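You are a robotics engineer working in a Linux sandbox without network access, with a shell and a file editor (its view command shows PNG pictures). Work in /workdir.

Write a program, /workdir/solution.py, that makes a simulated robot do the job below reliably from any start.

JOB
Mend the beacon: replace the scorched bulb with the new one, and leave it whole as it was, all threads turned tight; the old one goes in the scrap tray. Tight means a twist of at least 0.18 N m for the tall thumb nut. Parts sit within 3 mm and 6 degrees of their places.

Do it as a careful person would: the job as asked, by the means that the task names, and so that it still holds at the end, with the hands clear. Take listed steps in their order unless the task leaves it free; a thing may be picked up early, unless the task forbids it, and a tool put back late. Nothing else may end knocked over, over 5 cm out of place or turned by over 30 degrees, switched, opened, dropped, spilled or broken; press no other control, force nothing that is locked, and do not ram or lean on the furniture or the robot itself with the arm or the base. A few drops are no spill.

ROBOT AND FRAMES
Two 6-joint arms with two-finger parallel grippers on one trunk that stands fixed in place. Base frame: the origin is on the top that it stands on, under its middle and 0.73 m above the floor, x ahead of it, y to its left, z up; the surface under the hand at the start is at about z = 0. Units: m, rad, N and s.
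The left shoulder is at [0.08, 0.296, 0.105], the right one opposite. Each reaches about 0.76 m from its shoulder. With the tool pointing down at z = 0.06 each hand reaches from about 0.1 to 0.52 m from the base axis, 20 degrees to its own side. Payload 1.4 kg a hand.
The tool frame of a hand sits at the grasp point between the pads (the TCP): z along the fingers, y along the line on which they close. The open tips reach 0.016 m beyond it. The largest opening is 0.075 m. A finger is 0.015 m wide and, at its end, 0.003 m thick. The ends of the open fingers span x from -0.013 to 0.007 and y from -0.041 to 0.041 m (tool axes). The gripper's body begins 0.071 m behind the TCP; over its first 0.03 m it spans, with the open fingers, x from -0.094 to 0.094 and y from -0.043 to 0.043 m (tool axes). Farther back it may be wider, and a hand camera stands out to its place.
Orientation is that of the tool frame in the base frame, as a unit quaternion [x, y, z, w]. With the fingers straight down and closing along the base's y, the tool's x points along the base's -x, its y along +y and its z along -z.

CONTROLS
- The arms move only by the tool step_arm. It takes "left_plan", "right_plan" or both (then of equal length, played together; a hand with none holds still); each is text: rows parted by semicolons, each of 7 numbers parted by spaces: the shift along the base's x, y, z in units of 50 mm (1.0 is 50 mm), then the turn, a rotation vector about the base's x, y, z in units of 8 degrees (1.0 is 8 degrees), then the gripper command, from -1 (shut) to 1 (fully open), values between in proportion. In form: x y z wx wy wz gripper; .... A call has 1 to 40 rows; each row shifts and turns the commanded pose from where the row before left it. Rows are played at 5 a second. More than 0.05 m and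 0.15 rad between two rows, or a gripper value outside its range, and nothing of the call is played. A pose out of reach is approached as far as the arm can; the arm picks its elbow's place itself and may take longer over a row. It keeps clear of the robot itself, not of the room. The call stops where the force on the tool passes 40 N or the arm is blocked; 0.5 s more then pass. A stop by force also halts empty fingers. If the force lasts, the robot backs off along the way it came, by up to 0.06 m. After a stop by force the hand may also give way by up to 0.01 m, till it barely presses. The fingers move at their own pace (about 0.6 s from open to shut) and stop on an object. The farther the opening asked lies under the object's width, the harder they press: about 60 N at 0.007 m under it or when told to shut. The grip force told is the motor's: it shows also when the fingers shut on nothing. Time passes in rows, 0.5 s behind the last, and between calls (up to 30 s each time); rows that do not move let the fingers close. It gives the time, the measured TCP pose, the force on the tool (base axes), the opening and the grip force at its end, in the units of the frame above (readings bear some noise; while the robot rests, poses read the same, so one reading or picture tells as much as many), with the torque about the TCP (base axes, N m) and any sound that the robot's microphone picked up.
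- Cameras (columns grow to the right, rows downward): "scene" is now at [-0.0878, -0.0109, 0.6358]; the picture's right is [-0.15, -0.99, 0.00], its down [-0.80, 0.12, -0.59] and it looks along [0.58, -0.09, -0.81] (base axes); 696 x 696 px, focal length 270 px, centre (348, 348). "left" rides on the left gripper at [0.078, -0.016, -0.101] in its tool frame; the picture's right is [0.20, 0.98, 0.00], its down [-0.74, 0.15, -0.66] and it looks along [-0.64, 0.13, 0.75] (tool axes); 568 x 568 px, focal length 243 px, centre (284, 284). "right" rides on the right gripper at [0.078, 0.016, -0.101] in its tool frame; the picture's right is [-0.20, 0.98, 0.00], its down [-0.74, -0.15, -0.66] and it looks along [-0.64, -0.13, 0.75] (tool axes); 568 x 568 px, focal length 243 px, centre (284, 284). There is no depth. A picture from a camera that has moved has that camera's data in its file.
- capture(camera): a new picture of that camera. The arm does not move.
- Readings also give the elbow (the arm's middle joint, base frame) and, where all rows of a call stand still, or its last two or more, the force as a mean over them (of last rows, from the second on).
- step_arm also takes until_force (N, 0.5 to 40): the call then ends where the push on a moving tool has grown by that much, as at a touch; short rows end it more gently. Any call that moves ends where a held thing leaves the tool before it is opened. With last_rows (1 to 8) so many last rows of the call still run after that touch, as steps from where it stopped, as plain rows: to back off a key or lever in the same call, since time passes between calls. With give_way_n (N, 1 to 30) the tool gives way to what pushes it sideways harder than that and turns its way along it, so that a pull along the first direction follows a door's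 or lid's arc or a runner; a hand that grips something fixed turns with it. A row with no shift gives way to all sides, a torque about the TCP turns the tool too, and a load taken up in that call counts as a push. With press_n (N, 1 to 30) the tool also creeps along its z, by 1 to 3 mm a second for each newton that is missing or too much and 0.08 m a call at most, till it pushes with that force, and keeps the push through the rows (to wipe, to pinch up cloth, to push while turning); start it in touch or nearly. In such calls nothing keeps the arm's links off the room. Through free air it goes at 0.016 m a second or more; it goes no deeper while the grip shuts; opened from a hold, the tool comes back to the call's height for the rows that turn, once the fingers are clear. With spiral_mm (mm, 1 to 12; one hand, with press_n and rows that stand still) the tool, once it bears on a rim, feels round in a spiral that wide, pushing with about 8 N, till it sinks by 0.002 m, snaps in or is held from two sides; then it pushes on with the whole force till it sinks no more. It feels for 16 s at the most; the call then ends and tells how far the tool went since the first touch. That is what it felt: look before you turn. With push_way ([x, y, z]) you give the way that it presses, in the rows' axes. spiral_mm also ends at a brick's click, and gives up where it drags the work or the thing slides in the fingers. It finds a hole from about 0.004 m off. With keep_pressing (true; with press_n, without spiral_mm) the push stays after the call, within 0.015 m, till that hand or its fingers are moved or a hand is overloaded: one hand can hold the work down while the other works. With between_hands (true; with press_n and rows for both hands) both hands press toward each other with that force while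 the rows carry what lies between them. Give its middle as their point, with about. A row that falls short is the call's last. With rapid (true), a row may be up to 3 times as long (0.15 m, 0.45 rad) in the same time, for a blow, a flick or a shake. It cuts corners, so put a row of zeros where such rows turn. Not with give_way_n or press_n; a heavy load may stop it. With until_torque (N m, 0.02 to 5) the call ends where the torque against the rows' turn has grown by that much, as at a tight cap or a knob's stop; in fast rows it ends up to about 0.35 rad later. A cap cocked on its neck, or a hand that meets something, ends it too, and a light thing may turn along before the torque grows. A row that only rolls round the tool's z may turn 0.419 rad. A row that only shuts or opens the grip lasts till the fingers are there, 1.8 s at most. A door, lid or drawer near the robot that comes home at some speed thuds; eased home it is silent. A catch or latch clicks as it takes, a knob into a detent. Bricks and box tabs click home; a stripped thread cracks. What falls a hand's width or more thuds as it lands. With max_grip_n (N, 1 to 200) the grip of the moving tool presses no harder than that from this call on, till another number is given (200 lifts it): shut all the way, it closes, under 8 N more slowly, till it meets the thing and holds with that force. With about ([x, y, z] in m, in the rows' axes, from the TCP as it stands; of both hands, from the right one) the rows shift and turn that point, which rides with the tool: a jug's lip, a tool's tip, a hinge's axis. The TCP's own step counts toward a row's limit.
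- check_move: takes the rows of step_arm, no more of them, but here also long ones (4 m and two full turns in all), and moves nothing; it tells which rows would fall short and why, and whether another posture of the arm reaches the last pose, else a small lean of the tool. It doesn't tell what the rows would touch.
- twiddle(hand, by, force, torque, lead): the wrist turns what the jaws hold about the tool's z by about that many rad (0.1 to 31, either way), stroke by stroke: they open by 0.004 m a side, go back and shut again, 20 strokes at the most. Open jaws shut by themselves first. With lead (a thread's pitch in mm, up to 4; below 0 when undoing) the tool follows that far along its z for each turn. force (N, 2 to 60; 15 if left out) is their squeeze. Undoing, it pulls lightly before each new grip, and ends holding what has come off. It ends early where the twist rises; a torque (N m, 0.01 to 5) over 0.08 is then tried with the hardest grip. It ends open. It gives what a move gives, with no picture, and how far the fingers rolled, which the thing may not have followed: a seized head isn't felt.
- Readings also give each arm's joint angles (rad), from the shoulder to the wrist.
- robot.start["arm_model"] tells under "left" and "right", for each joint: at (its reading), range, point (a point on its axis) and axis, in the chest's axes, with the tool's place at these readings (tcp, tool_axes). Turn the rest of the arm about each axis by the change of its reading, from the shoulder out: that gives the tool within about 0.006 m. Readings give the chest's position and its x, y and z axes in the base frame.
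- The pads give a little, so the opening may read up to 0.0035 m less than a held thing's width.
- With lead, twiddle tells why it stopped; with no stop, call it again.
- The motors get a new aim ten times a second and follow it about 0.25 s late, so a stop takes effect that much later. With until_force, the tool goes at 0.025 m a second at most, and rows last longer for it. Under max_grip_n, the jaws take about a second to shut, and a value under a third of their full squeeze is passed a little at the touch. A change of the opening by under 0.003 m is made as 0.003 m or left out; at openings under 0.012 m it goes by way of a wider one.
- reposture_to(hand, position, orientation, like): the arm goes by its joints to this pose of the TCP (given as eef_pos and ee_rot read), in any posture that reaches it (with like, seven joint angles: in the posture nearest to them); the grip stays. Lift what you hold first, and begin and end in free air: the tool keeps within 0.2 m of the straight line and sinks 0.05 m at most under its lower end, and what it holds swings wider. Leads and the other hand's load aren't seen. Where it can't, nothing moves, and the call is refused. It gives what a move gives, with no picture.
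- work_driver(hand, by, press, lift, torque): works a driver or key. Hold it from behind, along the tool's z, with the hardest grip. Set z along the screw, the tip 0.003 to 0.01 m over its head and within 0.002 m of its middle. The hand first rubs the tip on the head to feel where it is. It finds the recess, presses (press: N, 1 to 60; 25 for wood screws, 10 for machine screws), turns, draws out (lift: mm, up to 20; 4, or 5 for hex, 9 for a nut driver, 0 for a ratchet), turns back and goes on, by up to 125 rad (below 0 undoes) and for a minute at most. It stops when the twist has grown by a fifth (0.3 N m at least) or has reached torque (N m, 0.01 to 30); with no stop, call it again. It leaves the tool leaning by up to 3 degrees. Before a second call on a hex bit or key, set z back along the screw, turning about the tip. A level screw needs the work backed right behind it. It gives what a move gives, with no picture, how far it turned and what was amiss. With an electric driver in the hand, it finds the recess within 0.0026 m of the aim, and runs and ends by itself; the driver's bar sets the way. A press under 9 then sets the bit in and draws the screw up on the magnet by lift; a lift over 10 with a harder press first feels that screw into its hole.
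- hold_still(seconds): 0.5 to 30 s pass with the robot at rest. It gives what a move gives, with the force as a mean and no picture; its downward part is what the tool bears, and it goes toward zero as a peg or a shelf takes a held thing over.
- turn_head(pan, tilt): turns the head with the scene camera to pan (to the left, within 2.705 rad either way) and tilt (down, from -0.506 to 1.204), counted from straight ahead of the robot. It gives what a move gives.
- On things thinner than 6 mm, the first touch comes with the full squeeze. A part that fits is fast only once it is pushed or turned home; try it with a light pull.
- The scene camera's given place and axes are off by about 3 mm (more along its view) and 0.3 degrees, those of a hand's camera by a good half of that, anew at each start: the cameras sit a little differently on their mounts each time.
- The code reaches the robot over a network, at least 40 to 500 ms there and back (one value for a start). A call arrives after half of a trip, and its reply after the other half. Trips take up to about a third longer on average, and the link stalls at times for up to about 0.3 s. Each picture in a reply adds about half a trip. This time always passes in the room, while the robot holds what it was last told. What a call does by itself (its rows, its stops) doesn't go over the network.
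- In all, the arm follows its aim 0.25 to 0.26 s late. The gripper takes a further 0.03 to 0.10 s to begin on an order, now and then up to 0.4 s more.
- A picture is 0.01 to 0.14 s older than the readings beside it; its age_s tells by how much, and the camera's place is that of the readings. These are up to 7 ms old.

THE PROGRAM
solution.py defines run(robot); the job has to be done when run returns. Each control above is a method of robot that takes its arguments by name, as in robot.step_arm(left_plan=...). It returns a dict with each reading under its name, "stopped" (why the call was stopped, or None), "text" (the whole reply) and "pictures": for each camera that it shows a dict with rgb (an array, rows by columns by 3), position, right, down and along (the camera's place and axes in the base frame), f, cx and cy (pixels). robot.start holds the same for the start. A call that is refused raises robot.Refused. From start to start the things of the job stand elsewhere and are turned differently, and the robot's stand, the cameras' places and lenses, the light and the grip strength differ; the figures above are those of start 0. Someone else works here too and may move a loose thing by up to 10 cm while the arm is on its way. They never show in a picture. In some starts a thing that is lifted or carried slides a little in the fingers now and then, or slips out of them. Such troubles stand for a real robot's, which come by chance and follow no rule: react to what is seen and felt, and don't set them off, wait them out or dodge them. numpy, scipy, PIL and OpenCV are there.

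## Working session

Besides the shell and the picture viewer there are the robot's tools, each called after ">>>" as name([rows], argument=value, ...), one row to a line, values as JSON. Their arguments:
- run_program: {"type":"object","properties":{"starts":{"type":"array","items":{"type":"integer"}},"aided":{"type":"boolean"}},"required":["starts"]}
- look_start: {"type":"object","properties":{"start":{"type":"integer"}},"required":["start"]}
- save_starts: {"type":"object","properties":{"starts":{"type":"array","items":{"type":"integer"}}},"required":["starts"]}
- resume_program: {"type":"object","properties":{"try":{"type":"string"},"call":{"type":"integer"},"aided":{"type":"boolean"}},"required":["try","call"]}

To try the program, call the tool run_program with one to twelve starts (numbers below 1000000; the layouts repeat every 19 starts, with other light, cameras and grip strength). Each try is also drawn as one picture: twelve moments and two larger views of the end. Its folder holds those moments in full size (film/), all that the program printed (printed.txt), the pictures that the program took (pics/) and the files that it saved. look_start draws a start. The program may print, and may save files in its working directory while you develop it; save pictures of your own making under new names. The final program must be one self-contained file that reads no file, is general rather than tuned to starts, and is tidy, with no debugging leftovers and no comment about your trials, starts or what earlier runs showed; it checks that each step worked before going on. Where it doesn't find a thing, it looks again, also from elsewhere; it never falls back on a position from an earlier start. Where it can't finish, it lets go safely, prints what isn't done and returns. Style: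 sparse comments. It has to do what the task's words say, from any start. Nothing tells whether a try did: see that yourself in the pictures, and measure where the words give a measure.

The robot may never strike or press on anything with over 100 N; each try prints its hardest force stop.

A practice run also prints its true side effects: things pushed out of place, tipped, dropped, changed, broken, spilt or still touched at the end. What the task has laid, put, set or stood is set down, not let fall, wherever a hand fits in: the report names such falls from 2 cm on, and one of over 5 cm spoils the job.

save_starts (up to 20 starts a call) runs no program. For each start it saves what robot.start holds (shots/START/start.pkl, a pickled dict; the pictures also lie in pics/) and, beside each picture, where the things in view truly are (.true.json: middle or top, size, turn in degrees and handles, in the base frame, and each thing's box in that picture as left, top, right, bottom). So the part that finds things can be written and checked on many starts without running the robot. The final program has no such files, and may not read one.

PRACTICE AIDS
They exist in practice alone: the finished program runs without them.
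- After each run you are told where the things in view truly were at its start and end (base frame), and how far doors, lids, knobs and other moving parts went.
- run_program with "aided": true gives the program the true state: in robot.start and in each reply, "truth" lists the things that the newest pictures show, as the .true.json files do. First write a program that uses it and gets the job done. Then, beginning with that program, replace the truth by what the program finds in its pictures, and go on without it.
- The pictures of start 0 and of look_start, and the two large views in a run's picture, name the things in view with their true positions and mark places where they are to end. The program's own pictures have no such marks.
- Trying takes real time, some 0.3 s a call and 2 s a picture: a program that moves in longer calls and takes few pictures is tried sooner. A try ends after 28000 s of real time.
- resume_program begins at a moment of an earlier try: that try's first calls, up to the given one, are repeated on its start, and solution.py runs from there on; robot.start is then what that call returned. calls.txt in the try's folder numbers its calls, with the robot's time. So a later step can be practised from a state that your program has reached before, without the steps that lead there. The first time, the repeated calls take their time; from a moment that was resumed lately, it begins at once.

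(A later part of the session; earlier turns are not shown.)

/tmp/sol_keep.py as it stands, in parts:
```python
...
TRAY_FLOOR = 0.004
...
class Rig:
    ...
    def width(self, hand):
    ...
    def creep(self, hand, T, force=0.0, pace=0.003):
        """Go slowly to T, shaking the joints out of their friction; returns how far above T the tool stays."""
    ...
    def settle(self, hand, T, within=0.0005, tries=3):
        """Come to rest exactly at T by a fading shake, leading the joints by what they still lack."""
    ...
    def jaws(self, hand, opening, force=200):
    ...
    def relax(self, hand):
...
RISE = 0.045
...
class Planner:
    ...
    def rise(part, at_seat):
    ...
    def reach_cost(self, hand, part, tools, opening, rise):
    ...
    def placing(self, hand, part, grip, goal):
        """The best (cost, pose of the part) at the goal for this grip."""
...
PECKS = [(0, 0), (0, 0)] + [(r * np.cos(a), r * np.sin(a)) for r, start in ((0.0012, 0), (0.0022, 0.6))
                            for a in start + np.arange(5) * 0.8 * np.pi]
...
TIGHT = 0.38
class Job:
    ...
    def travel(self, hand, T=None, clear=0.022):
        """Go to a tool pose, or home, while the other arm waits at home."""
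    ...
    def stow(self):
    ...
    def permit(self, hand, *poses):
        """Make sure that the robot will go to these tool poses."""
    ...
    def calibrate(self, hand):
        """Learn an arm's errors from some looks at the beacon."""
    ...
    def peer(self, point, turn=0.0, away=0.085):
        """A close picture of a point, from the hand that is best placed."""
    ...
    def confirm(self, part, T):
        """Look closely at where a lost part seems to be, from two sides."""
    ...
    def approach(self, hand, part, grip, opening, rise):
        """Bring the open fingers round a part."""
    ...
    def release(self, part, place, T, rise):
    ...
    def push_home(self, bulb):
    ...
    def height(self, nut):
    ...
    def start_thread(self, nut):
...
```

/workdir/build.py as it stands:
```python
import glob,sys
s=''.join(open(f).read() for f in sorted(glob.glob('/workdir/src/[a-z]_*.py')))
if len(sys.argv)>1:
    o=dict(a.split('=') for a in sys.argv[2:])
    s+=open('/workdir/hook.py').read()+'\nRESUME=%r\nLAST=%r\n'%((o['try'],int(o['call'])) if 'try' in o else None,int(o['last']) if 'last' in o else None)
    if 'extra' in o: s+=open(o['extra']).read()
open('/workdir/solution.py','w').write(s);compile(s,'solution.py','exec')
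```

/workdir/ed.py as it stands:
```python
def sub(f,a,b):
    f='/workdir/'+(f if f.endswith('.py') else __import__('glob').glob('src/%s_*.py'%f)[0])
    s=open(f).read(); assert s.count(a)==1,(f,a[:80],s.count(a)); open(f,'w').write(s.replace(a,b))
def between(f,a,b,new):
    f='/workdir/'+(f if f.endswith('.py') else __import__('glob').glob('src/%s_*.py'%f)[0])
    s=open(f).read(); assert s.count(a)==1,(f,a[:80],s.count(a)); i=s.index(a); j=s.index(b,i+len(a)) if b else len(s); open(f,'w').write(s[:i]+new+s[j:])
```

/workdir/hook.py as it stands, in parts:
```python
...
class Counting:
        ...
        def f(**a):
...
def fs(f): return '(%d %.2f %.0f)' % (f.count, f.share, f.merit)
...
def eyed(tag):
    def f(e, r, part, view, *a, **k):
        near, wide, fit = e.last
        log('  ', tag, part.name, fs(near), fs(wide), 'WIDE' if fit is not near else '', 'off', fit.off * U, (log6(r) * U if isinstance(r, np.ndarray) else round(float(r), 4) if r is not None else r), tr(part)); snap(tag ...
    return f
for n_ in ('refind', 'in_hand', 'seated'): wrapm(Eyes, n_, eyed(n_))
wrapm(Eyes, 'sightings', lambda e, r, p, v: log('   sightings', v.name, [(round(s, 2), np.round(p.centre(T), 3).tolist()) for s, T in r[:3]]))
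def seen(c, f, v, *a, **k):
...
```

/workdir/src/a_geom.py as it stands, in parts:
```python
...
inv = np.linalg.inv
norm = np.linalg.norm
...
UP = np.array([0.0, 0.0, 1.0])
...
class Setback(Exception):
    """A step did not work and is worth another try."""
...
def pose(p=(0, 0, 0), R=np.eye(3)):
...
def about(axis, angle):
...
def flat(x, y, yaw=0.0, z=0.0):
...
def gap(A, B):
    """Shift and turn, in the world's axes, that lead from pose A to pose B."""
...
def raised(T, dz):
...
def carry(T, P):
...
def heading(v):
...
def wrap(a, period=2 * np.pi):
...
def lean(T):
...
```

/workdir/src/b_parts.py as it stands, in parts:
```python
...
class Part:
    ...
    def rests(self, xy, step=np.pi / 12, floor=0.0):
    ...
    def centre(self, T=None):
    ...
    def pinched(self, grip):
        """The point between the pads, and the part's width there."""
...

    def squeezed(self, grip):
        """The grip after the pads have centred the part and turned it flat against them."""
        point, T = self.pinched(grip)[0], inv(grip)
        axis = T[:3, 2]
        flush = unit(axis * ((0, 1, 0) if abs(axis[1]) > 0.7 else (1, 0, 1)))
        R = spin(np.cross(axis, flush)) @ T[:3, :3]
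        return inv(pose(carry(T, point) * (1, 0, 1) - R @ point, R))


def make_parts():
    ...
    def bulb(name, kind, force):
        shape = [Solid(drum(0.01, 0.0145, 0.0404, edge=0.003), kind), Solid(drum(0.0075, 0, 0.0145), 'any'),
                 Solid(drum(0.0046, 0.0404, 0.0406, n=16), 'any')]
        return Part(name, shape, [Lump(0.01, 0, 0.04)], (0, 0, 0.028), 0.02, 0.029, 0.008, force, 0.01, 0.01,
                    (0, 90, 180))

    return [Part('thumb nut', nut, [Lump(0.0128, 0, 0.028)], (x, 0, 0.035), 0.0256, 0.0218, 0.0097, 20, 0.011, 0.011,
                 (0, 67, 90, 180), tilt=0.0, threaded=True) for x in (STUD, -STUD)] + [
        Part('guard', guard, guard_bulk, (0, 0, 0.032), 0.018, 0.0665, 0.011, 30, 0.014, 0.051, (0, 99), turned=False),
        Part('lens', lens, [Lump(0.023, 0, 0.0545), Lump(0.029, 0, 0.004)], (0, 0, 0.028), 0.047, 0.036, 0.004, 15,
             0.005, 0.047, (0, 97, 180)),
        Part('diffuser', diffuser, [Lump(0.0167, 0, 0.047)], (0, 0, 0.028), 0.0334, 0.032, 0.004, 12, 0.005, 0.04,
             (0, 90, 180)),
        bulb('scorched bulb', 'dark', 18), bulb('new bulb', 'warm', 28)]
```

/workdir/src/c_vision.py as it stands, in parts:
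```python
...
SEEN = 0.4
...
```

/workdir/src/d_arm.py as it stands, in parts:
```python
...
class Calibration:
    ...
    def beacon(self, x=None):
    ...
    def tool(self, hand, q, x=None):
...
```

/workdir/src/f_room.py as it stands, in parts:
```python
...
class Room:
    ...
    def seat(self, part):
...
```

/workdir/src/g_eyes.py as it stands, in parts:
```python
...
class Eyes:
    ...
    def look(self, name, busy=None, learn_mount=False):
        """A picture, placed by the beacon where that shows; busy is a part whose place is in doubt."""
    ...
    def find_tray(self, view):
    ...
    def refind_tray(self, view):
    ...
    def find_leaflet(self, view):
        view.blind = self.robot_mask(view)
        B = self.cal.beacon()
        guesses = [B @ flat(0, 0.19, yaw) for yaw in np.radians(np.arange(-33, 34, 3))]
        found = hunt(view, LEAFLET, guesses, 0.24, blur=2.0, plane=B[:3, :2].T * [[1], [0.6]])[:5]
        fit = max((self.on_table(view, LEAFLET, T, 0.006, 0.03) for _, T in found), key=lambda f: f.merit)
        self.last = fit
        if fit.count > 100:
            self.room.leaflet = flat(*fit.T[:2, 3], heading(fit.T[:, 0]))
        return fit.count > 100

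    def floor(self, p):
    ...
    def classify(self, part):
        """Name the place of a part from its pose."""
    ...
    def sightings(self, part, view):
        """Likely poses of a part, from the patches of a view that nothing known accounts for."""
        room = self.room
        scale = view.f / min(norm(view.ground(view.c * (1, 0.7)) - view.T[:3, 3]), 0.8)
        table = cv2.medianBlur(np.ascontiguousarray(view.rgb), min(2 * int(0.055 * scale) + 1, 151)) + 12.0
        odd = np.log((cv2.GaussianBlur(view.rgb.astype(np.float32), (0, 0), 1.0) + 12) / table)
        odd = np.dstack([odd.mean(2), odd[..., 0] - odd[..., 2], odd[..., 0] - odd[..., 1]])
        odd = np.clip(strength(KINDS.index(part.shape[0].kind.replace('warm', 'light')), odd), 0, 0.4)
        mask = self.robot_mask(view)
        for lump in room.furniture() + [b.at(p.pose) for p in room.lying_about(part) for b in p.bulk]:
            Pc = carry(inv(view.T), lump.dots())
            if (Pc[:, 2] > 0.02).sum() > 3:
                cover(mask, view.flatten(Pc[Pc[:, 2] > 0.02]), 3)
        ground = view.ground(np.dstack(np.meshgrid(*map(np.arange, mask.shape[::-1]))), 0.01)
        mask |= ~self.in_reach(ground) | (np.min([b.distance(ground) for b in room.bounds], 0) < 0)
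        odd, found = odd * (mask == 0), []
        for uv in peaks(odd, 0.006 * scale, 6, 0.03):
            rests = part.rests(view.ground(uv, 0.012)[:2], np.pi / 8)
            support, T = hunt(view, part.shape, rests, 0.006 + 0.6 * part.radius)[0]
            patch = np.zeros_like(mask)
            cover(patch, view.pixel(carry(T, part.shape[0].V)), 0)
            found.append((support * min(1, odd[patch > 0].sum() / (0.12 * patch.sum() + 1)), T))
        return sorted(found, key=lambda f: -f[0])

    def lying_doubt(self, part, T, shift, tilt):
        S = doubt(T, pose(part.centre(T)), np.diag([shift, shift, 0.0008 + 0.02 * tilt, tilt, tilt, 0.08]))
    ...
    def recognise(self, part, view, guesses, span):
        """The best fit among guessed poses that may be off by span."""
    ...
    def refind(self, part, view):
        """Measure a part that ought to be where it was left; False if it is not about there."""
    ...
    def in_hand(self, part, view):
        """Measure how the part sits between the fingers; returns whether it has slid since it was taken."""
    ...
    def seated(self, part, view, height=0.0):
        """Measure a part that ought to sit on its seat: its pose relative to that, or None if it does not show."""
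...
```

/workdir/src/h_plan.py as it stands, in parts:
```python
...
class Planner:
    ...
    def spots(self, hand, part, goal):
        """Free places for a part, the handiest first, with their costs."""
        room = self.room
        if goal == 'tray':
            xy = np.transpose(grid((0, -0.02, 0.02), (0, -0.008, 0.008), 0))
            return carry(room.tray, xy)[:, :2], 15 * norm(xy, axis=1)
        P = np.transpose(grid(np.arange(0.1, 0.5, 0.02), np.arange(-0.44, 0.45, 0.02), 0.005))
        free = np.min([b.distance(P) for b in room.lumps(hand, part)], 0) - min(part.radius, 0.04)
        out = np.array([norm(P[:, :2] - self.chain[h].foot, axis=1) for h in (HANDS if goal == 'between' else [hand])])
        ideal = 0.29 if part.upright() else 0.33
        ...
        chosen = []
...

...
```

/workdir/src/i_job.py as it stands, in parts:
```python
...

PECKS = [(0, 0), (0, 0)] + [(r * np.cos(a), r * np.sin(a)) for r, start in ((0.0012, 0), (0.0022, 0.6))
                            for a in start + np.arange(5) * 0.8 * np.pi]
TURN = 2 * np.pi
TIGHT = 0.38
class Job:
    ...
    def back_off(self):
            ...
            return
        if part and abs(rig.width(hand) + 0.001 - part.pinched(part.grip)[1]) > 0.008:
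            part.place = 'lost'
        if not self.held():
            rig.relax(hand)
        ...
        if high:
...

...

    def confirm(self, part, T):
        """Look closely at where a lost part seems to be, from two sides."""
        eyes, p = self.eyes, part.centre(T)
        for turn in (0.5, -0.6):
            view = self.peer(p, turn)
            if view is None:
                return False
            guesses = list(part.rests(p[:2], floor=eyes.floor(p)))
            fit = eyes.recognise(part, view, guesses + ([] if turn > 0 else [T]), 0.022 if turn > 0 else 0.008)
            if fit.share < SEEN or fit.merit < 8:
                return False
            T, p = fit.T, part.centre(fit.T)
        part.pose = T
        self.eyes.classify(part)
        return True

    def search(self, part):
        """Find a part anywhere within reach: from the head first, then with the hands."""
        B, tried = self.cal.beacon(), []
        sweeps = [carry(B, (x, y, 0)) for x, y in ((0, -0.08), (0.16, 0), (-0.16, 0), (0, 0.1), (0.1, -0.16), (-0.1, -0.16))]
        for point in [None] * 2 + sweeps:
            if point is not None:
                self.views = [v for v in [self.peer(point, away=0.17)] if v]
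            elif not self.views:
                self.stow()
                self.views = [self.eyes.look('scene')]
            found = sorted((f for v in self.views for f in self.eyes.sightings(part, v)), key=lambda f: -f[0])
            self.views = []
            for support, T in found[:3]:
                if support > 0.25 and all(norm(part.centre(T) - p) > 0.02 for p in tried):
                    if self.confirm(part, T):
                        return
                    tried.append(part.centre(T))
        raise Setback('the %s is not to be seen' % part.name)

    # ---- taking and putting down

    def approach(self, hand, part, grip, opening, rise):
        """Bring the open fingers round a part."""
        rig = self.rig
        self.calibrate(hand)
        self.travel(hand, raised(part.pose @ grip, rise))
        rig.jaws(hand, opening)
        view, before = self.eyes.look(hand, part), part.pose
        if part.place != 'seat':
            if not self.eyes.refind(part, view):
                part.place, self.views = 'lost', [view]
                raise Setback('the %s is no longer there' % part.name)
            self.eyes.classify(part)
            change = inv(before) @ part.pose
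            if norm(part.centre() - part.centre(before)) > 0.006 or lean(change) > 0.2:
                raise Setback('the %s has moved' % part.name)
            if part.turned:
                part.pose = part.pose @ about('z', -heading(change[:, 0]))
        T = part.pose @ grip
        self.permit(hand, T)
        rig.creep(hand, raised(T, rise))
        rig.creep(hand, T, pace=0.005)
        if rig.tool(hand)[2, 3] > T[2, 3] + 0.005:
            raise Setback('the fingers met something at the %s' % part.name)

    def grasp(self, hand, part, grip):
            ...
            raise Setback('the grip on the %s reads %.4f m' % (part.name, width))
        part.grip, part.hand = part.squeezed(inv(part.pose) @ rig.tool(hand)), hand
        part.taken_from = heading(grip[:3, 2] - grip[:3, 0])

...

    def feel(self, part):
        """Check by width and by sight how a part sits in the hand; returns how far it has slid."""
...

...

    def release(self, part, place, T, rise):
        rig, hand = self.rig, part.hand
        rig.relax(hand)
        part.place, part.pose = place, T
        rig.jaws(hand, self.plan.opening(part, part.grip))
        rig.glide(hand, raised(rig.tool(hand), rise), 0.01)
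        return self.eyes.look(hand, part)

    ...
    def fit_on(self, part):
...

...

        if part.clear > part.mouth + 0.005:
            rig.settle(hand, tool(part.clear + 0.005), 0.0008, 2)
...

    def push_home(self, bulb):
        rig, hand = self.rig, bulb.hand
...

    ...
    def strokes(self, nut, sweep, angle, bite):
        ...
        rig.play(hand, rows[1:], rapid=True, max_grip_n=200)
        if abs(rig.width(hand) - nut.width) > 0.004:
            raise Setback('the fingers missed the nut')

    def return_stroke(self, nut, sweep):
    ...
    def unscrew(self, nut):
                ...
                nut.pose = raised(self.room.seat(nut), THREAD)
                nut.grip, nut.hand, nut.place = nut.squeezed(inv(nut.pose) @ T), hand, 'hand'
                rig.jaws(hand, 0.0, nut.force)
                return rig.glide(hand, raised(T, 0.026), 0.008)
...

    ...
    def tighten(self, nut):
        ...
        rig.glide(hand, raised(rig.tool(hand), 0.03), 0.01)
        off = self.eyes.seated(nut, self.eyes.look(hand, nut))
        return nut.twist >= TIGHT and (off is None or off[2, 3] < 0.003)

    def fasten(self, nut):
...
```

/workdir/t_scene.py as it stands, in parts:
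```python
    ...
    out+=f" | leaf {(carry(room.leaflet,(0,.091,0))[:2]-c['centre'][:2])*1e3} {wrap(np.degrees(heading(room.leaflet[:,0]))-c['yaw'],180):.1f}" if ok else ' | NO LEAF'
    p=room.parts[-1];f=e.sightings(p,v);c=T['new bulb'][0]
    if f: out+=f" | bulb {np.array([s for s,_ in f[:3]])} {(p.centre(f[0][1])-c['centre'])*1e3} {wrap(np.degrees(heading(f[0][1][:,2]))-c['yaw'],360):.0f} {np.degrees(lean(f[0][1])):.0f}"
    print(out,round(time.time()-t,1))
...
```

```bash
cd /workdir; python - <<'E'
from ed import *
between('i','PECKS = [','TURN = 2',
'''PECKS = [(0, 0)] + [(r * np.cos(a), r * np.sin(a)) for r, start in ((0.0013, 0), (0.0024, 0.6))
                    for a in start + np.arange(5) * 0.8 * np.pi]
''')
between('i','    def confirm(self, part, T):','    # ---- taking and putting',
'''    def confirm(self, part, T):
        """Look closely at where a lost part seems to be, from two sides."""
        eyes, p = self.eyes, part.centre(T)
        for turn, span in ((0.5, 0.022), (-0.6, 0.008)):
            view = self.peer(p, turn)
            if view is None:
                return False
            fit = eyes.recognise(part, view, [T] + list(part.rests(p[:2], floor=eyes.floor(p))), span)
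            if fit.share < SEEN or fit.merit < 8:
                return False
            T, p = fit.T, part.centre(fit.T)
        part.pose = T
        eyes.classify(part)
        return True

    def clues(self, part):
        """Poses that a lost part may have: from the pictures at hand, from the head, then from the hands."""
        eyes, B = self.eyes, self.cal.beacon()
        last = carry(B, (0, -0.08, 0)) if part.pose is None else part.centre() * (1, 1, 0)
        views, self.views = self.views, []
        for view in views:
            yield from eyes.sightings(part, view)
        self.stow()
        yield from eyes.sightings(part, eyes.look('scene'))
        places = [carry(B, (x, y, 0)) for x, y in ((0, -0.1), (0.16, 0), (-0.16, 0), (0, 0.1), (0.1, -0.2), (-0.1, -0.2))]
        places += [] if part.untouched else [carry(B, 0.028 * UP), carry(self.room.tray, TRAY_FLOOR * UP)]
        for point in [last] + sorted(places, key=lambda p: norm(p - last)):
            view = self.peer(point, away=0.12 if point[2] else 0.17)
            if view is not None:
                yield from eyes.on_furniture(part, view, point) if point[2] else eyes.sightings(part, view)

    def search(self, part):
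        tried = []
        for T in self.clues(part):
            if all(norm(part.centre(T) - p) > 0.015 for p in tried):
                if self.confirm(part, T):
                    return
                tried.append(part.centre(T))
        raise Setback('the %s is not to be seen' % part.name)

''')
between('i','    def approach(self','        T = part.pose @ grip\n',
'''    def approach(self, hand, part, grip, opening, rise):
        """Bring the open fingers round a part."""
        rig = self.rig
        self.calibrate(hand)
        for _ in range(3):
            self.travel(hand, raised(part.pose @ grip, rise))
            rig.jaws(hand, opening)
            view, before = self.eyes.look(hand, part), part.pose
            if part.place == 'seat':
                break
            if not self.eyes.refind(part, view):
                part.place, self.views = 'lost', [view]
                raise Setback('the %s is no longer there' % part.name)
            self.eyes.classify(part)
            change = inv(before) @ part.pose
            if part.turned:
                part.pose = part.pose @ about('z', -heading(change[:, 0]))
            if lean(change) > 0.2 or np.isinf(self.plan.reach_cost(hand, part, (part.pose @ grip)[None], opening, rise)[0]):
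                raise Setback('the %s has moved' % part.name)
            if norm(part.centre() - part.centre(before)) < 0.008:
                break
''')
sub('i',"""        part.grip, part.hand = part.squeezed(inv(part.pose) @ rig.tool(hand)), hand
        part.taken_from""","""        part.hold(hand, inv(part.pose) @ rig.tool(hand))
        part.taken_from""")
sub('i',"""                nut.grip, nut.hand, nut.place = nut.squeezed(inv(nut.pose) @ T), hand, 'hand'
""","""                nut.hold(hand, inv(nut.pose) @ T)
                nut.place = 'hand'
""")
sub('b',"""    def squeezed(self, grip):""","""    def hold(self, hand, grip):
        self.hand, self.grip = hand, self.squeezed(grip)
        self.taken = self.grip

    def squeezed(self, grip):""")
between('i','    def feel(self, part):','    def release(',
'''    def holds(self, part):
        return abs(self.rig.width(part.hand) + 0.001 - part.pinched(part.grip)[1]) < 0.008

    def feel(self, part):
        """Check by width and by sight how a part sits in the hand; returns whether it has slid."""
        if not self.holds(part):
            raise Setback('the %s has slipped out' % part.name)
        return self.eyes.in_hand(part, self.eyes.look(part.hand))

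    def tray_stays(self, hand):
        """Look for the tray under the hand, else from the head; returns whether it is where it was."""
        before = self.room.tray
        if not self.eyes.refind_tray(self.eyes.latest):
            self.travel(hand)
            self.active = hand
            self.eyes.find_tray(self.eyes.look('scene'))
            return False
        return norm(gap(before, self.room.tray)[:3]) < 0.012

    def bear(self, part, goal):
        """Carry a part to above its goal, minding that it may slide; returns the goal pose."""
        for _ in range(4):
            cost, G = self.plan.placing(part.hand, part, part.grip, goal)
            if np.isinf(cost):
                break
            self.travel(part.hand, raised(G @ part.grip, self.plan.rise(part, goal == 'seat')))
            if not self.feel(part) and (goal != 'tray' or self.tray_stays(part.hand)):
                self.permit(part.hand, G @ part.grip)
                return G
        raise Setback('no good way to put down the %s' % part.name)

''')
sub('i',"""        if part and abs(rig.width(hand) + 0.001 - part.pinched(part.grip)[1]) > 0.008:
            part.place = 'lost'
""","""        if part and not self.holds(part):
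            part.place, part.pose = 'lost', rig.tool(hand) @ inv(part.grip)
""")
sub('i',"""        if goal == 'tray':
            before = self.room.tray
            if not self.eyes.refind_tray(self.eyes.latest) or norm(gap(before, self.room.tray)[:3]) > 0.012:
                self.eyes.find_tray(self.eyes.look('scene'))
                raise Setback('the tray has moved')
""","")
sub('i',"""        rig, hand = self.rig, part.hand
        rig.relax(hand)
        part.place, part.pose = place, T""","""        rig, hand = self.rig, part.hand
        if not self.holds(part):
            raise Setback('the %s has slipped out' % part.name)
        rig.relax(hand)
        part.place, part.pose = place, T""")
between('i','        if part.clear > part.mouth + 0.005:','    def push_home',
'''        def line_up(height, within):
            for _ in range(3):
                rig.settle(hand, tool(height), within, 2)
                self.feel(part)
                if norm(gap(rig.tool(hand), tool(height))[:2]) < 1.3 * within:
                    break

        def goes_in(aside):
            if part.mouth - stop > 0.007:
                rig.creep(hand, tool(part.mouth - 0.006, aside), 2, 0.002)
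                if rig.tool(hand)[2, 3] > tool(part.mouth - 0.003)[2, 3]:
                    return False
            rig.creep(hand, tool(stop, aside), 2.5, 0.002)
            return rig.tool(hand)[2, 3] < tool(stop + 0.0024)[2, 3]

        if part.clear > part.mouth + 0.005:
            rig.settle(hand, tool(part.clear + 0.005), 0.001, 2)
            rig.creep(hand, tool(part.mouth + 0.004), pace=0.005)
        for k, aside in enumerate(PECKS):
            if k % 3 == 0:
                line_up(part.mouth + 0.004, 0.0008 if part.threaded else 0.0005)
            if goes_in(aside):
                break
            rig.creep(hand, tool(part.mouth + 0.004, PECKS[(k + 1) % len(PECKS)]))
        else:
            rig.creep(hand, tool(part.clear + 0.012), pace=0.005)
            raise Setback('the %s does not go onto its seat' % part.name)
        if part is self.new:
            self.push_home(part)
        if part.threaded:
            self.start_thread(part)
        view = self.release(part, 'seat', raised(self.cal.beacon() @ G, stop), min(RISE, self.plan.rise(part, True)))
        self.check_seat(part, view, stop)

    def check_seat(self, part, view, height=0.0):
        off = self.eyes.seated(part, view, height)
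        if off is None and part.threaded:
            part.place, self.views = 'lost', [view]
            raise Setback('the nut is not on its stud')
        if off is not None and not part.threaded and (off[2, 3] > 0.003 or lean(off) > 0.05):
            part.place, part.pose = 'perch', part.pose @ off
            raise Setback('the %s does not sit flat' % part.name)
        return off

''')
sub('i',"""        if abs(rig.width(hand) - nut.width) > 0.004:
            raise Setback('the fingers missed the nut')
""","""        if abs(rig.width(hand) - nut.width) > 0.004:
            raise Setback('the fingers lost the nut')
""")
sub('i',"""            if part.place == 'seat':
                break
            if not self.eyes.refind""","""            if part.place == 'seat':
                if part.threaded and not part.untouched:
                    self.check_seat(part, view, self.height(part))
                break
            if not self.eyes.refind""")
sub('i',"""        off = self.eyes.seated(nut, self.eyes.look(hand, nut))
        return nut.twist >= TIGHT and (off is None or off[2, 3] < 0.003)
""","""        return self.check_seat(nut, self.eyes.look(hand, nut))[2, 3] < 0.003 and nut.twist >= TIGHT
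""")
sub('g',"""        return sorted(found, key=lambda f: -f[0])

    def lying_doubt""",'''        return [T for support, T in sorted(found, key=lambda f: -f[0])[:3] if support > 0.25]

    def on_furniture(self, part, view, point):
        """Likely poses of a part on the beacon or in the tray, whose top is at that point."""
        fits = [self.recognise(part, view, [raised(self.room.seat(part), dz) for dz in (0, 0.005, 0.01)], 0.006),
                self.recognise(part, view, part.rests(point[:2], np.pi / 8, point[2]), 0.075)]
        return [f.T for f in sorted(fits, key=lambda f: -f.merit) if f.share > SEEN]

    def lying_doubt''')
sub('b',"0.018, 0.0665, 0.011, 30, 0.014","0.018, 0.0665, 0.011, 50, 0.014")
sub('b',"0.047, 0.036, 0.004, 15,","0.047, 0.036, 0.004, 30,")
sub('b',"0.0334, 0.032, 0.004, 12,","0.0334, 0.032, 0.004, 25,")
sub('hook.py',"[(round(s, 2), np.round(p.centre(T), 3).tolist()) for s, T in r[:3]]","[np.round(p.centre(T), 3).tolist() for T in r[:3]]")
sub('hook.py',"round(float(r), 4) if r is not None else r","r")
sub('t_scene.py',"{np.array([s for s,_ in f[:3]])} {(p.centre(f[0][1])-c['centre'])*1e3} {wrap(np.degrees(heading(f[0][1][:,2]))-c['yaw'],360):.0f} {np.degrees(lean(f[0][1])):.0f}","{len(f)} {(p.centre(f[0])-c['centre'])*1e3}")
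sub('t_scene.py',"    p=room.parts[-1];","    out+=fs(e.last);p=room.parts[-1];")
E
export OMP_NUM_THREADS=1; python t_scene.py 2>&1 | cut -d'|' -f3- | cut -c1-150
```

```text
 leaf [-4.82  1.86] 0.2(185 0.83 128) | bulb 1 [-12.76  -5.71  10.3 ] 7.9
 leaf [1.16 1.69] 0.1(316 1.00 244) | bulb 1 [-2.51  0.98  0.  ] 12.9
 leaf [0.94 1.04] -0.1(251 1.00 192) | bulb 1 [ 1.48 -2.42  0.  ] 12.1
 leaf [ 1.35 -0.5 ] 0.6(196 0.92 147) | bulb 1 [-0.18  0.81  0.  ] 7.9
 leaf [3.9  3.38] 0.6(286 0.86 213) | bulb 1 [2.21 4.22 0.  ] 11.9
 leaf [-0.29 -5.99] 0.2(272 1.00 211) | bulb 2 [-2.46 -5.81  0.  ] 8.8
 leaf [-0.54  7.73] 0.1(172 0.83 127) 6.6
 leaf [ 0.96 -4.68] -0.4(290 0.98 222) | bulb 1 [ 1.48 -0.78  0.  ] 9.0
 leaf [ 1.52 -3.89] 0.3(225 1.00 173) | bulb 1 [-0.83 -5.41  0.  ] 9.1
 leaf [-4.72  1.77] 0.2(216 0.80 155) | bulb 1 [-4.79 -0.81  0.  ] 9.2
 leaf [-2.35  1.97] 0.0(232 0.98 177) | bulb 1 [-3.73  1.99  0.  ] 6.5
 leaf [7.39 3.  ] 0.2(234 1.00 179) | bulb 2 [ 7.11 -0.22  0.  ] 7.0
 leaf [-1.62 -5.1 ] -0.0(247 0.96 189) | bulb 1 [-4.39 -8.09  0.  ] 11.2
 leaf [-0.24  0.73] 0.1(239 1.00 179) | bulb 1 [0.63 0.22 0.  ] 9.7
 leaf [2.84 0.2 ] -0.3(250 0.94 191) | bulb 1 [4.87 2.81 0.  ] 9.3
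 leaf [ 2.17 -0.74] 0.2(264 0.95 201) | bulb 2 [ 0.17 -4.02  0.  ] 7.7
 leaf [-3.45 -1.88] -0.4(259 0.97 194) | bulb 2 [-17.65   0.93  10.3 ] 13.5
 leaf [-5.72 -1.64] 0.4(241 0.95 183) | bulb 1 [-7.56  3.85  0.  ] 7.6
 leaf [-4.91  4.04] -0.3(200 0.91 148) | bulb 1 [8.92 8.98 0.  ] 9.0
```

```bash
cd /workdir; python - <<'E'
from ed import *
sub('g',"""        self.last = fit
        if fit.count > 100:
            self.room.leaflet = flat(*fit.T[:2, 3], heading(fit.T[:, 0]))
        return fit.count > 100
""","""        if fit.count > 80 and fit.share > 0.6:
            self.room.leaflet = flat(*fit.T[:2, 3], heading(fit.T[:, 0]))
        return self.room.leaflet is not None
""")
sub('t_scene.py',"out+=fs(e.last);","")
E
du -sh runs/021_start2 runs/021_start2/* | sort -h | tail -5; du -sh runs; df -h /workdir | tail -1; python build.py dev
```

```text
247M	runs/021_start2
998M	runs
/dev/vda        252G  2.5G   79G   4% /
```

>>> run_program(starts=[20,22,25,26,28,35,36,37], aided=true)

```text
start 20: the program ran to its end; ended at 1238 s after 456 calls; force stops 0; side effects: none; picture: runs/023_start20/film.png
truly, at the start (base frame, m): red lens middle [0.29, 0.01, 0.055], turned -90.0 degrees; wire guard middle [0.29, 0.01, 0.067], turned -90.0 degrees; new bulb middle [0.205, 0.045, 0.01], turned 131.0 degrees; tall thumb nut middle [0.29, 0.074, 0.049], turned -90.0 degrees; tall thumb nut middle [0.29, -0.054, 0.049], turned -90.0 degrees; scrap tray inside top [0.266, -0.147, 0.004], turned 168.0 degrees; standby battery middle [0.39, 0.405, 0.029], turned -90.0 degrees; standby battery middle [0.39, 0.465, 0.029], turned -90.0 degrees; red clamp bar middle [0.275, 0.425, 0.005], turned -90.0 degrees; scrap tray middle [0.266, -0.147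, 0.013], turned 168.0 degrees; clear fuse cover middle [0.185, 0.43, 0.015], turned -90.0 degrees; leaflet middle [0.488, 0.026, 0.133], turned -91.0 degrees; brass thumb nut middle [0.185, 0.53, 0.009], turned 90.0 degrees; brass thumb nut middle [0.185, 0.59, 0.009], turned 90.0 degrees; leaflet middle [0.579, 0.7, 0.133], turned -90.0 degrees
truly, at the end (base frame, m): red lens middle [0.29, 0.01, 0.055], turned -80.0 degrees; wire guard middle [0.29, 0.01, 0.067], turned -90.0 degrees; tall thumb nut middle [0.29, 0.074, 0.049], turned 116.0 degrees; tall thumb nut middle [0.29, -0.054, 0.049], turned -71.0 degrees; scorched bulb middle [0.266, -0.147, 0.024], turned -67.0 degrees; scrap tray inside top [0.266, -0.147, 0.004], turned 168.0 degrees; clear fuse cover middle [0.185, 0.43, 0.015], turned -90.0 degrees; red clamp bar middle [0.275, 0.425, 0.005], turned -90.0 degrees; scrap tray middle [0.266, -0.147, 0.013], turned 168.0 degrees; standby battery middle [0.39, 0.405, 0.029], turned -90.0 degrees; standby battery middle [0.39, 0.465, 0.029], turned -90.0 degrees; brass thumb nut middle [0.185, 0.53, 0.009], turned 90.0 degrees; brass thumb nut middle [0.185, 0.59, 0.009], turned 90.0 degrees; leaflet middle [0.488, 0.026, 0.133], turned -91.0 degrees
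[0 0] == 0 find the things
[5 6] == 1 stand the new bulb up
[59] bring the new bulb to the table: no good way to put down the new bulb
[70 164] == 2 take off the thumb nut
[100 292] == 3 take off the thumb nut
[130 424] == 4 take off the guard
[147 462] == 5 take off the lens
[164 498] == 6 take off the diffuser
[182 538] == 7 put the scorched bulb in the tray
[201 575] == 8 fit the new bulb
[205] bring the new bulb to the seat: the new bulb is no longer there
[260 705] == 9 fit the diffuser
[293 787] == 10 fit the lens
[318 846] == 11 fit the guard
[342 898] == 12 fit and tighten a thumb nut
[400 1067] == 13 fit and tighten a thumb nut
[455 1234] == 14 withdraw the hands
[456 1238] done

start 22: the program ran to its end; ended at 1670 s after 556 calls; force stops 0; side effects: none; picture: runs/023_start22/film.png
truly, at the start (base frame, m): red lens middle [0.163, 0.106, 0.055], turned -45.0 degrees; wire guard middle [0.163, 0.106, 0.067], turned -45.0 degrees; new bulb middle [0.29, 0.156, 0.01], turned 176.0 degrees; tall thumb nut middle [0.117, 0.151, 0.049], turned -45.0 degrees; tall thumb nut middle [0.208, 0.061, 0.049], turned -45.0 degrees; scrap tray inside top [0.382, 0.042, 0.004], turned -45.0 degrees; leaflet middle [0.389, 0.267, 0.133], turned -47.0 degrees; scrap tray middle [0.382, 0.042, 0.013], turned -45.0 degrees; standby battery middle [-0.046, 0.456, 0.029], turned -45.0 degrees
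truly, at the end (base frame, m): red lens middle [0.162, 0.106, 0.055], turned -10.0 degrees; wire guard middle [0.164, 0.107, 0.067], turned 135.0 degrees; tall thumb nut middle [0.117, 0.151, 0.049], turned -22.0 degrees; tall thumb nut middle [0.208, 0.061, 0.049], turned -18.0 degrees; scorched bulb middle [0.378, 0.036, 0.024], turned -40.0 degrees; scrap tray inside top [0.382, 0.042, 0.004], turned -45.0 degrees; leaflet middle [0.389, 0.267, 0.133], turned -47.0 degrees; scrap tray middle [0.382, 0.042, 0.013], turned -45.0 degrees; standby battery middle [-0.046, 0.456, 0.029], turned -45.0 degrees; standby battery middle [-0.088, 0.499, 0.029], turned -45.0 degrees
[0 0] == 0 find the things
[5 5] == 1 stand the new bulb up
[52 148] == 2 take off the thumb nut
[80 272] == 3 take off the thumb nut
[110 423] == 4 take off the guard
[127 471] == 5 take off the lens
[154 538] == 6 take off the diffuser
[172 579] == 7 put the scorched bulb in the tray
[189 615] == 8 fit the new bulb
[216 678] == 9 fit the diffuser
[219] bring the diffuser to the seat: the diffuser is no longer there
[256 785] == 10 fit the lens
[283 853] == 11 fit the guard
[340] bring the guard to the seat: the guard does not go onto its seat
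[406] bring the guard to the seat: the guard does not go onto its seat
[441 1291] == 12 fit and tighten a thumb nut
[499 1489] == 13 fit and tighten a thumb nut
[555 1665] == 14 withdraw the hands
[556 1670] done

start 25: the program ran to its end; ended at 1263 s after 442 calls; force stops 0; side effects: none; picture: runs/023_start25/film.png
truly, at the start (base frame, m): red lens middle [0.29, 0.01, 0.055], turned -90.0 degrees; wire guard middle [0.29, 0.01, 0.067], turned -90.0 degrees; new bulb middle [0.235, 0.061, 0.01], turned 101.0 degrees; tall thumb nut middle [0.29, 0.074, 0.049], turned -90.0 degrees; tall thumb nut middle [0.29, -0.054, 0.049], turned -90.0 degrees; scrap tray inside top [0.4, -0.19, 0.004], turned -90.0 degrees; scrap tray middle [0.4, -0.19, 0.013], turned -90.0 degrees; leaflet middle [0.529, 0.112, 0.133], turned -77.0 degrees; standby battery middle [0.39, 0.405, 0.029], turned -90.0 degrees; red clamp bar middle [0.275, 0.425, 0.005], turned -90.0 degrees; standby battery middle [0.39, 0.465, 0.029], turned -90.0 degrees; clear fuse cover middle [0.185, 0.43, 0.015], turned -90.0 degrees; brass thumb nut middle [0.185, 0.53, 0.009], turned 90.0 degrees; brass thumb nut middle [0.185, 0.59, 0.009], turned 90.0 degrees
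truly, at the end (base frame, m): red lens middle [0.29, 0.009, 0.055], turned -78.0 degrees; wire guard middle [0.29, 0.007, 0.067], turned -78.0 degrees; tall thumb nut middle [0.29, 0.074, 0.049], turned -3.0 degrees; tall thumb nut middle [0.29, -0.054, 0.049], turned -14.0 degrees; scorched bulb middle [0.4, -0.192, 0.024], turned -33.0 degrees; scrap tray inside top [0.4, -0.19, 0.004], turned -90.0 degrees; clear fuse cover middle [0.185, 0.43, 0.015], turned -90.0 degrees; red clamp bar middle [0.275, 0.425, 0.005], turned -90.0 degrees; standby battery middle [0.39, 0.405, 0.029], turned -90.0 degrees; scrap tray middle [0.4, -0.19, 0.013], turned -90.0 degrees; standby battery middle [0.39, 0.465, 0.029], turned -90.0 degrees; brass thumb nut middle [0.185, 0.53, 0.009], turned 90.0 degrees; leaflet middle [0.529, 0.112, 0.133], turned -77.0 degrees; brass thumb nut middle [0.185, 0.59, 0.009], turned 90.0 degrees
[0 0] == 0 find the things
[5 6] == 1 stand the new bulb up
[24] bring the new bulb to the table: the new bulb has moved
[72 165] == 2 take off the thumb nut
[102 304] == 3 take off the thumb nut
[133 445] == 4 take off the guard
[150 484] == 5 take off the lens
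[168 526] == 6 take off the diffuser
[186 566] == 7 put the scorched bulb in the tray
[204 603] == 8 fit the new bulb
[229 657] == 9 fit the diffuser
[251 708] == 10 fit the lens
[288 804] == 11 fit the guard
[314 868] == 12 fit and tighten a thumb nut
[377 1061] == 13 fit and tighten a thumb nut
[441 1259] == 14 withdraw the hands
[442 1263] done

start 26: the program ran to its end; ended at 1267 s after 447 calls; force stops 0; side effects: none; picture: runs/023_start26/film.png
truly, at the start (base frame, m): red lens middle [0.24, -0.04, 0.055], turned -90.0 degrees; wire guard middle [0.24, -0.04, 0.067], turned -90.0 degrees; new bulb middle [0.111, -0.016, 0.01], turned -155.0 degrees; tall thumb nut middle [0.24, 0.024, 0.049], turned -90.0 degrees; tall thumb nut middle [0.24, -0.104, 0.049], turned -90.0 degrees; scrap tray inside top [0.35, -0.24, 0.004], turned -90.0 degrees; scrap tray middle [0.35, -0.24, 0.013], turned -90.0 degrees; standby battery middle [0.34, 0.355, 0.029], turned -90.0 degrees; standby battery middle [0.34, 0.415, 0.029], turned -90.0 degrees; red clamp bar middle [0.225, 0.375, 0.005], turned -90.0 degrees; leaflet middle [0.459, 0.06, 0.133], turned -85.0 degrees; leaflet middle [0.529, 0.65, 0.133], turned -90.0 degrees
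truly, at the end (base frame, m): red lens middle [0.239, -0.04, 0.055], turned -81.0 degrees; wire guard middle [0.24, -0.039, 0.067], turned -90.0 degrees; tall thumb nut middle [0.24, 0.024, 0.049], turned 139.0 degrees; tall thumb nut middle [0.24, -0.104, 0.049], turned -63.0 degrees; scorched bulb middle [0.354, -0.236, 0.024], turned 132.0 degrees; scrap tray inside top [0.35, -0.24, 0.004], turned -90.0 degrees; standby battery middle [0.34, 0.355, 0.029], turned -90.0 degrees; red clamp bar middle [0.225, 0.375, 0.005], turned -90.0 degrees; scrap tray middle [0.35, -0.24, 0.013], turned -90.0 degrees; clear fuse cover middle [0.135, 0.38, 0.015], turned -90.0 degrees; standby battery middle [0.34, 0.415, 0.029], turned -90.0 degrees; brass thumb nut middle [0.135, 0.48, 0.009], turned 90.0 degrees; leaflet middle [0.459, 0.06, 0.133], turned -85.0 degrees
[0 0] == 0 find the things
[5 6] == 1 stand the new bulb up
[66 156] == 2 take off the thumb nut
[97 294] == 3 take off the thumb nut
[125 413] == 4 take off the guard
[143 458] == 5 take off the lens
[161 499] == 6 take off the diffuser
[179 538] == 7 put the scorched bulb in the tray
[202] bring the scorched bulb to the tray: no good way to put down the scorched bulb
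[233 659] == 8 fit the new bulb
[261 727] == 9 fit the diffuser
[286 790] == 10 fit the lens
[309 844] == 11 fit the guard
[332 897] == 12 fit and tighten a thumb nut
[390 1076] == 13 fit and tighten a thumb nut
[446 1263] == 14 withdraw the hands
[447 1267] done

start 28: the program ran to its end; ended at 1090 s after 400 calls; force stops 0; side effects: none; picture: runs/023_start28/film.png
truly, at the start (base frame, m): red lens middle [0.24, 0.01, 0.055], turned -90.0 degrees; wire guard middle [0.24, 0.01, 0.067], turned -90.0 degrees; new bulb middle [0.134, 0.185, 0.01], turned -110.0 degrees; tall thumb nut middle [0.24, 0.074, 0.049], turned -90.0 degrees; tall thumb nut middle [0.24, -0.054, 0.049], turned -90.0 degrees; scrap tray inside top [0.35, -0.19, 0.004], turned -90.0 degrees; standby battery middle [0.34, 0.405, 0.029], turned -90.0 degrees; scrap tray middle [0.35, -0.19, 0.013], turned -90.0 degrees; leaflet middle [0.411, 0.138, 0.133], turned -95.0 degrees; red clamp bar middle [0.225, 0.425, 0.005], turned -90.0 degrees; standby battery middle [0.34, 0.465, 0.029], turned -90.0 degrees; clear fuse cover middle [0.135, 0.43, 0.015], turned -90.0 degrees; brass thumb nut middle [0.135, 0.53, 0.009], turned 90.0 degrees; brass thumb nut middle [0.135, 0.59, 0.009], turned 90.0 degrees
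truly, at the end (base frame, m): red lens middle [0.24, 0.009, 0.055], turned -94.0 degrees; wire guard middle [0.118, -0.053, 0.036], turned -92.0 degrees; tall thumb nut middle [0.237, 0.18, 0.014], turned 175.0 degrees; tall thumb nut middle [0.118, 0.062, 0.014], turned -109.0 degrees; scorched bulb middle [0.35, -0.191, 0.024], turned -30.0 degrees; scrap tray inside top [0.35, -0.19, 0.004], turned -90.0 degrees; standby battery middle [0.34, 0.405, 0.029], turned -90.0 degrees; red clamp bar middle [0.225, 0.425, 0.005], turned -90.0 degrees; clear fuse cover middle [0.135, 0.43, 0.015], turned -90.0 degrees; leaflet middle [0.411, 0.138, 0.133], turned -95.0 degrees; scrap tray middle [0.35, -0.19, 0.013], turned -90.0 degrees; standby battery middle [0.34, 0.465, 0.029], turned -90.0 degrees; brass thumb nut middle [0.135, 0.53, 0.009], turned 90.0 degrees; brass thumb nut middle [0.135, 0.59, 0.009], turned 90.0 degrees
[0 0] == 0 find the things
[5 6] == 1 stand the new bulb up
[45 109] == 2 take off the thumb nut
[73 236] == 3 take off the thumb nut
[103 385] == 4 take off the guard
[120 428] == 5 take off the lens
[138 475] == 6 take off the diffuser
[156 518] == 7 put the scorched bulb in the tray
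[178 568] == 8 fit the new bulb
[203 628] == 9 fit the diffuser
[241 730] == 10 fit the lens
[265 790] == 11 fit the guard
[274] bring the guard to the seat: no good way to put down the guard
[293] bring the guard to the seat: no good way to put down the guard
[312] bring the guard to the seat: no good way to put down the guard
[331] bring the guard to the seat: no good way to put down the guard
[350] bring the guard to the seat: no good way to put down the guard
[369] bring the guard to the seat: no good way to put down the guard
[388] bring the guard to the seat: no good way to put down the guard
[399] Stopped: could not bring the guard to the seat

start 35: the program ran to its end; ended at 1378 s after 451 calls; force stops 0; side effects: none; picture: runs/023_start35/film.png
truly, at the start (base frame, m): red lens middle [0.24, 0.01, 0.055], turned -90.0 degrees; wire guard middle [0.24, 0.01, 0.067], turned -90.0 degrees; new bulb middle [0.37, -0.015, 0.01], turned 175.0 degrees; tall thumb nut middle [0.24, 0.074, 0.049], turned -90.0 degrees; tall thumb nut middle [0.24, -0.054, 0.049], turned -90.0 degrees; scrap tray inside top [0.35, -0.19, 0.004], turned -90.0 degrees; standby battery middle [0.34, 0.405, 0.029], turned -90.0 degrees; scrap tray middle [0.35, -0.19, 0.013], turned -90.0 degrees; standby battery middle [0.34, 0.465, 0.029], turned -90.0 degrees; red clamp bar middle [0.225, 0.425, 0.005], turned -90.0 degrees; leaflet middle [0.522, 0.046, 0.133], turned -89.0 degrees; clear fuse cover middle [0.135, 0.43, 0.015], turned -90.0 degrees; brass thumb nut middle [0.135, 0.53, 0.009], turned 90.0 degrees; brass thumb nut middle [0.135, 0.59, 0.009], turned 90.0 degrees; leaflet middle [0.529, 0.7, 0.133], turned -90.0 degrees
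truly, at the end (base frame, m): red lens middle [0.24, 0.01, 0.055], turned -89.0 degrees; wire guard middle [0.239, 0.011, 0.067], turned -90.0 degrees; tall thumb nut middle [0.24, 0.074, 0.049], turned -108.0 degrees; tall thumb nut middle [0.24, -0.054, 0.049], turned -84.0 degrees; scorched bulb middle [0.347, -0.189, 0.024], turned -22.0 degrees; scrap tray inside top [0.35, -0.19, 0.004], turned -90.0 degrees; standby battery middle [0.34, 0.405, 0.029], turned -90.0 degrees; red clamp bar middle [0.225, 0.425, 0.005], turned -90.0 degrees; clear fuse cover middle [0.135, 0.43, 0.015], turned -90.0 degrees; scrap tray middle [0.35, -0.19, 0.013], turned -90.0 degrees; standby battery middle [0.34, 0.465, 0.029], turned -90.0 degrees; brass thumb nut middle [0.135, 0.53, 0.009], turned 90.0 degrees; brass thumb nut middle [0.135, 0.59, 0.009], turned 90.0 degrees; leaflet middle [0.522, 0.046, 0.133], turned -89.0 degrees
[0 0] == 0 find the things
[5 7] == 1 stand the new bulb up
[62 163] == 2 take off the thumb nut
[90 283] == 3 take off the thumb nut
[124 437] == 4 take off the guard
[141 479] == 5 take off the lens
[159 525] == 6 take off the diffuser
[176 563] == 7 put the scorched bulb in the tray
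[193 601] == 8 fit the new bulb
[221 673] == 9 fit the diffuser
[250 752] == 10 fit the lens
[275 816] == 11 fit the guard
[306 896] == 12 fit and tighten a thumb nut
[364 1098] == 13 fit and tighten a thumb nut
[367] bring the thumb nut to the seat: the thumb nut is no longer there
[450 1371] == 14 withdraw the hands
[451 1378] done

start 36: the program ran to its end; ended at 1261 s after 429 calls; force stops 0; side effects: none; picture: runs/023_start36/film.png
truly, at the start (base frame, m): red lens middle [0.34, -0.04, 0.055], turned -90.0 degrees; wire guard middle [0.34, -0.04, 0.067], turned -90.0 degrees; new bulb middle [0.432, -0.029, 0.01], turned 85.0 degrees; tall thumb nut middle [0.34, 0.024, 0.049], turned -90.0 degrees; tall thumb nut middle [0.34, -0.104, 0.049], turned -90.0 degrees; scrap tray inside top [0.45, -0.24, 0.004], turned -90.0 degrees; standby battery middle [0.44, 0.355, 0.029], turned -90.0 degrees; scrap tray middle [0.45, -0.24, 0.013], turned -90.0 degrees; red clamp bar middle [0.325, 0.375, 0.005], turned -90.0 degrees; standby battery middle [0.44, 0.415, 0.029], turned -90.0 degrees; clear fuse cover middle [0.235, 0.38, 0.015], turned -90.0 degrees; brass thumb nut middle [0.235, 0.54, 0.009], turned 90.0 degrees; leaflet middle [0.617, -0.049, 0.133], turned -91.0 degrees; leaflet middle [0.629, 0.65, 0.133], turned -90.0 degrees
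truly, at the end (base frame, m): red lens middle [0.34, -0.04, 0.055], turned -90.0 degrees; wire guard middle [0.339, -0.04, 0.067], turned -90.0 degrees; tall thumb nut middle [0.34, 0.024, 0.049], turned 146.0 degrees; tall thumb nut middle [0.34, -0.104, 0.049], turned -22.0 degrees; scorched bulb middle [0.451, -0.238, 0.024], turned -21.0 degrees; scrap tray inside top [0.45, -0.24, 0.004], turned -90.0 degrees; clear fuse cover middle [0.235, 0.38, 0.015], turned -90.0 degrees; red clamp bar middle [0.325, 0.375, 0.005], turned -90.0 degrees; brass thumb nut middle [0.235, 0.48, 0.009], turned 90.0 degrees; standby battery middle [0.44, 0.355, 0.029], turned -90.0 degrees; standby battery middle [0.44, 0.415, 0.029], turned -90.0 degrees; scrap tray middle [0.45, -0.24, 0.013], turned -90.0 degrees; brass thumb nut middle [0.235, 0.54, 0.009], turned 90.0 degrees
[0 0] == 0 find the things
[5 7] == 1 stand the new bulb up
[70 171] == 2 take off the thumb nut
[99 301] == 3 take off the thumb nut
[130 443] == 4 take off the guard
[148 487] == 5 take off the lens
[166 530] == 6 take off the diffuser
[183 568] == 7 put the scorched bulb in the tray
[209 627] == 8 fit the new bulb
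[233 682] == 9 fit the diffuser
[257 741] == 10 fit the lens
[287 817] == 11 fit the guard
[317 896] == 12 fit and tighten a thumb nut
[373 1082] == 13 fit and tighten a thumb nut
[428 1257] == 14 withdraw the hands
[429 1261] done

start 37: the program ran to its end; ended at 1309 s after 470 calls; force stops 0; side effects: none; picture: runs/023_start37/film.png
truly, at the start (base frame, m): red lens middle [0.24, 0.01, 0.055], turned -90.0 degrees; wire guard middle [0.24, 0.01, 0.067], turned -90.0 degrees; new bulb middle [0.168, 0.071, 0.01], turned 33.0 degrees; tall thumb nut middle [0.24, 0.074, 0.049], turned -90.0 degrees; tall thumb nut middle [0.24, -0.054, 0.049], turned -90.0 degrees; scrap tray inside top [0.35, -0.19, 0.004], turned -90.0 degrees; scrap tray middle [0.35, -0.19, 0.013], turned -90.0 degrees; standby battery middle [0.34, 0.405, 0.029], turned -90.0 degrees; red clamp bar middle [0.225, 0.425, 0.005], turned -90.0 degrees; standby battery middle [0.34, 0.465, 0.029], turned -90.0 degrees; leaflet middle [0.429, 0.119, 0.133], turned -89.0 degrees; clear fuse cover middle [0.135, 0.43, 0.015], turned -90.0 degrees; brass thumb nut middle [0.135, 0.53, 0.009], turned 90.0 degrees
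truly, at the end (base frame, m): red lens middle [0.24, 0.01, 0.055], turned -90.0 degrees; wire guard middle [0.239, 0.01, 0.067], turned -90.0 degrees; tall thumb nut middle [0.24, 0.074, 0.049], turned 82.0 degrees; tall thumb nut middle [0.24, -0.054, 0.049], turned -55.0 degrees; scorched bulb middle [0.349, -0.187, 0.024], turned 20.0 degrees; scrap tray inside top [0.35, -0.19, 0.004], turned -90.0 degrees; standby battery middle [0.34, 0.405, 0.029], turned -90.0 degrees; red clamp bar middle [0.225, 0.425, 0.005], turned -90.0 degrees; clear fuse cover middle [0.135, 0.43, 0.015], turned -90.0 degrees; scrap tray middle [0.35, -0.19, 0.013], turned -90.0 degrees; standby battery middle [0.34, 0.465, 0.029], turned -90.0 degrees; leaflet middle [0.429, 0.119, 0.133], turned -89.0 degrees; brass thumb nut middle [0.135, 0.53, 0.009], turned 90.0 degrees
[0 0] == 0 find the things
[5 6] == 1 stand the new bulb up
[62 137] == 2 take off the thumb nut
[92 280] == 3 take off the thumb nut
[127 429] == 4 take off the guard
[144 467] == 5 take off the lens
[162 508] == 6 take off the diffuser
[180 547] == 7 put the scorched bulb in the tray
[205] bring the scorched bulb to the tray: no good way to put down the scorched bulb
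[232 655] == 8 fit the new bulb
[265 729] == 9 fit the diffuser
[269] bring the diffuser to the seat: the diffuser is no longer there
[304 823] == 10 fit the lens
[326 871] == 11 fit the guard
[356 943] == 12 fit and tighten a thumb nut
[412 1123] == 13 fit and tighten a thumb nut
[469 1306] == 14 withdraw the hands
[470 1309] done
```

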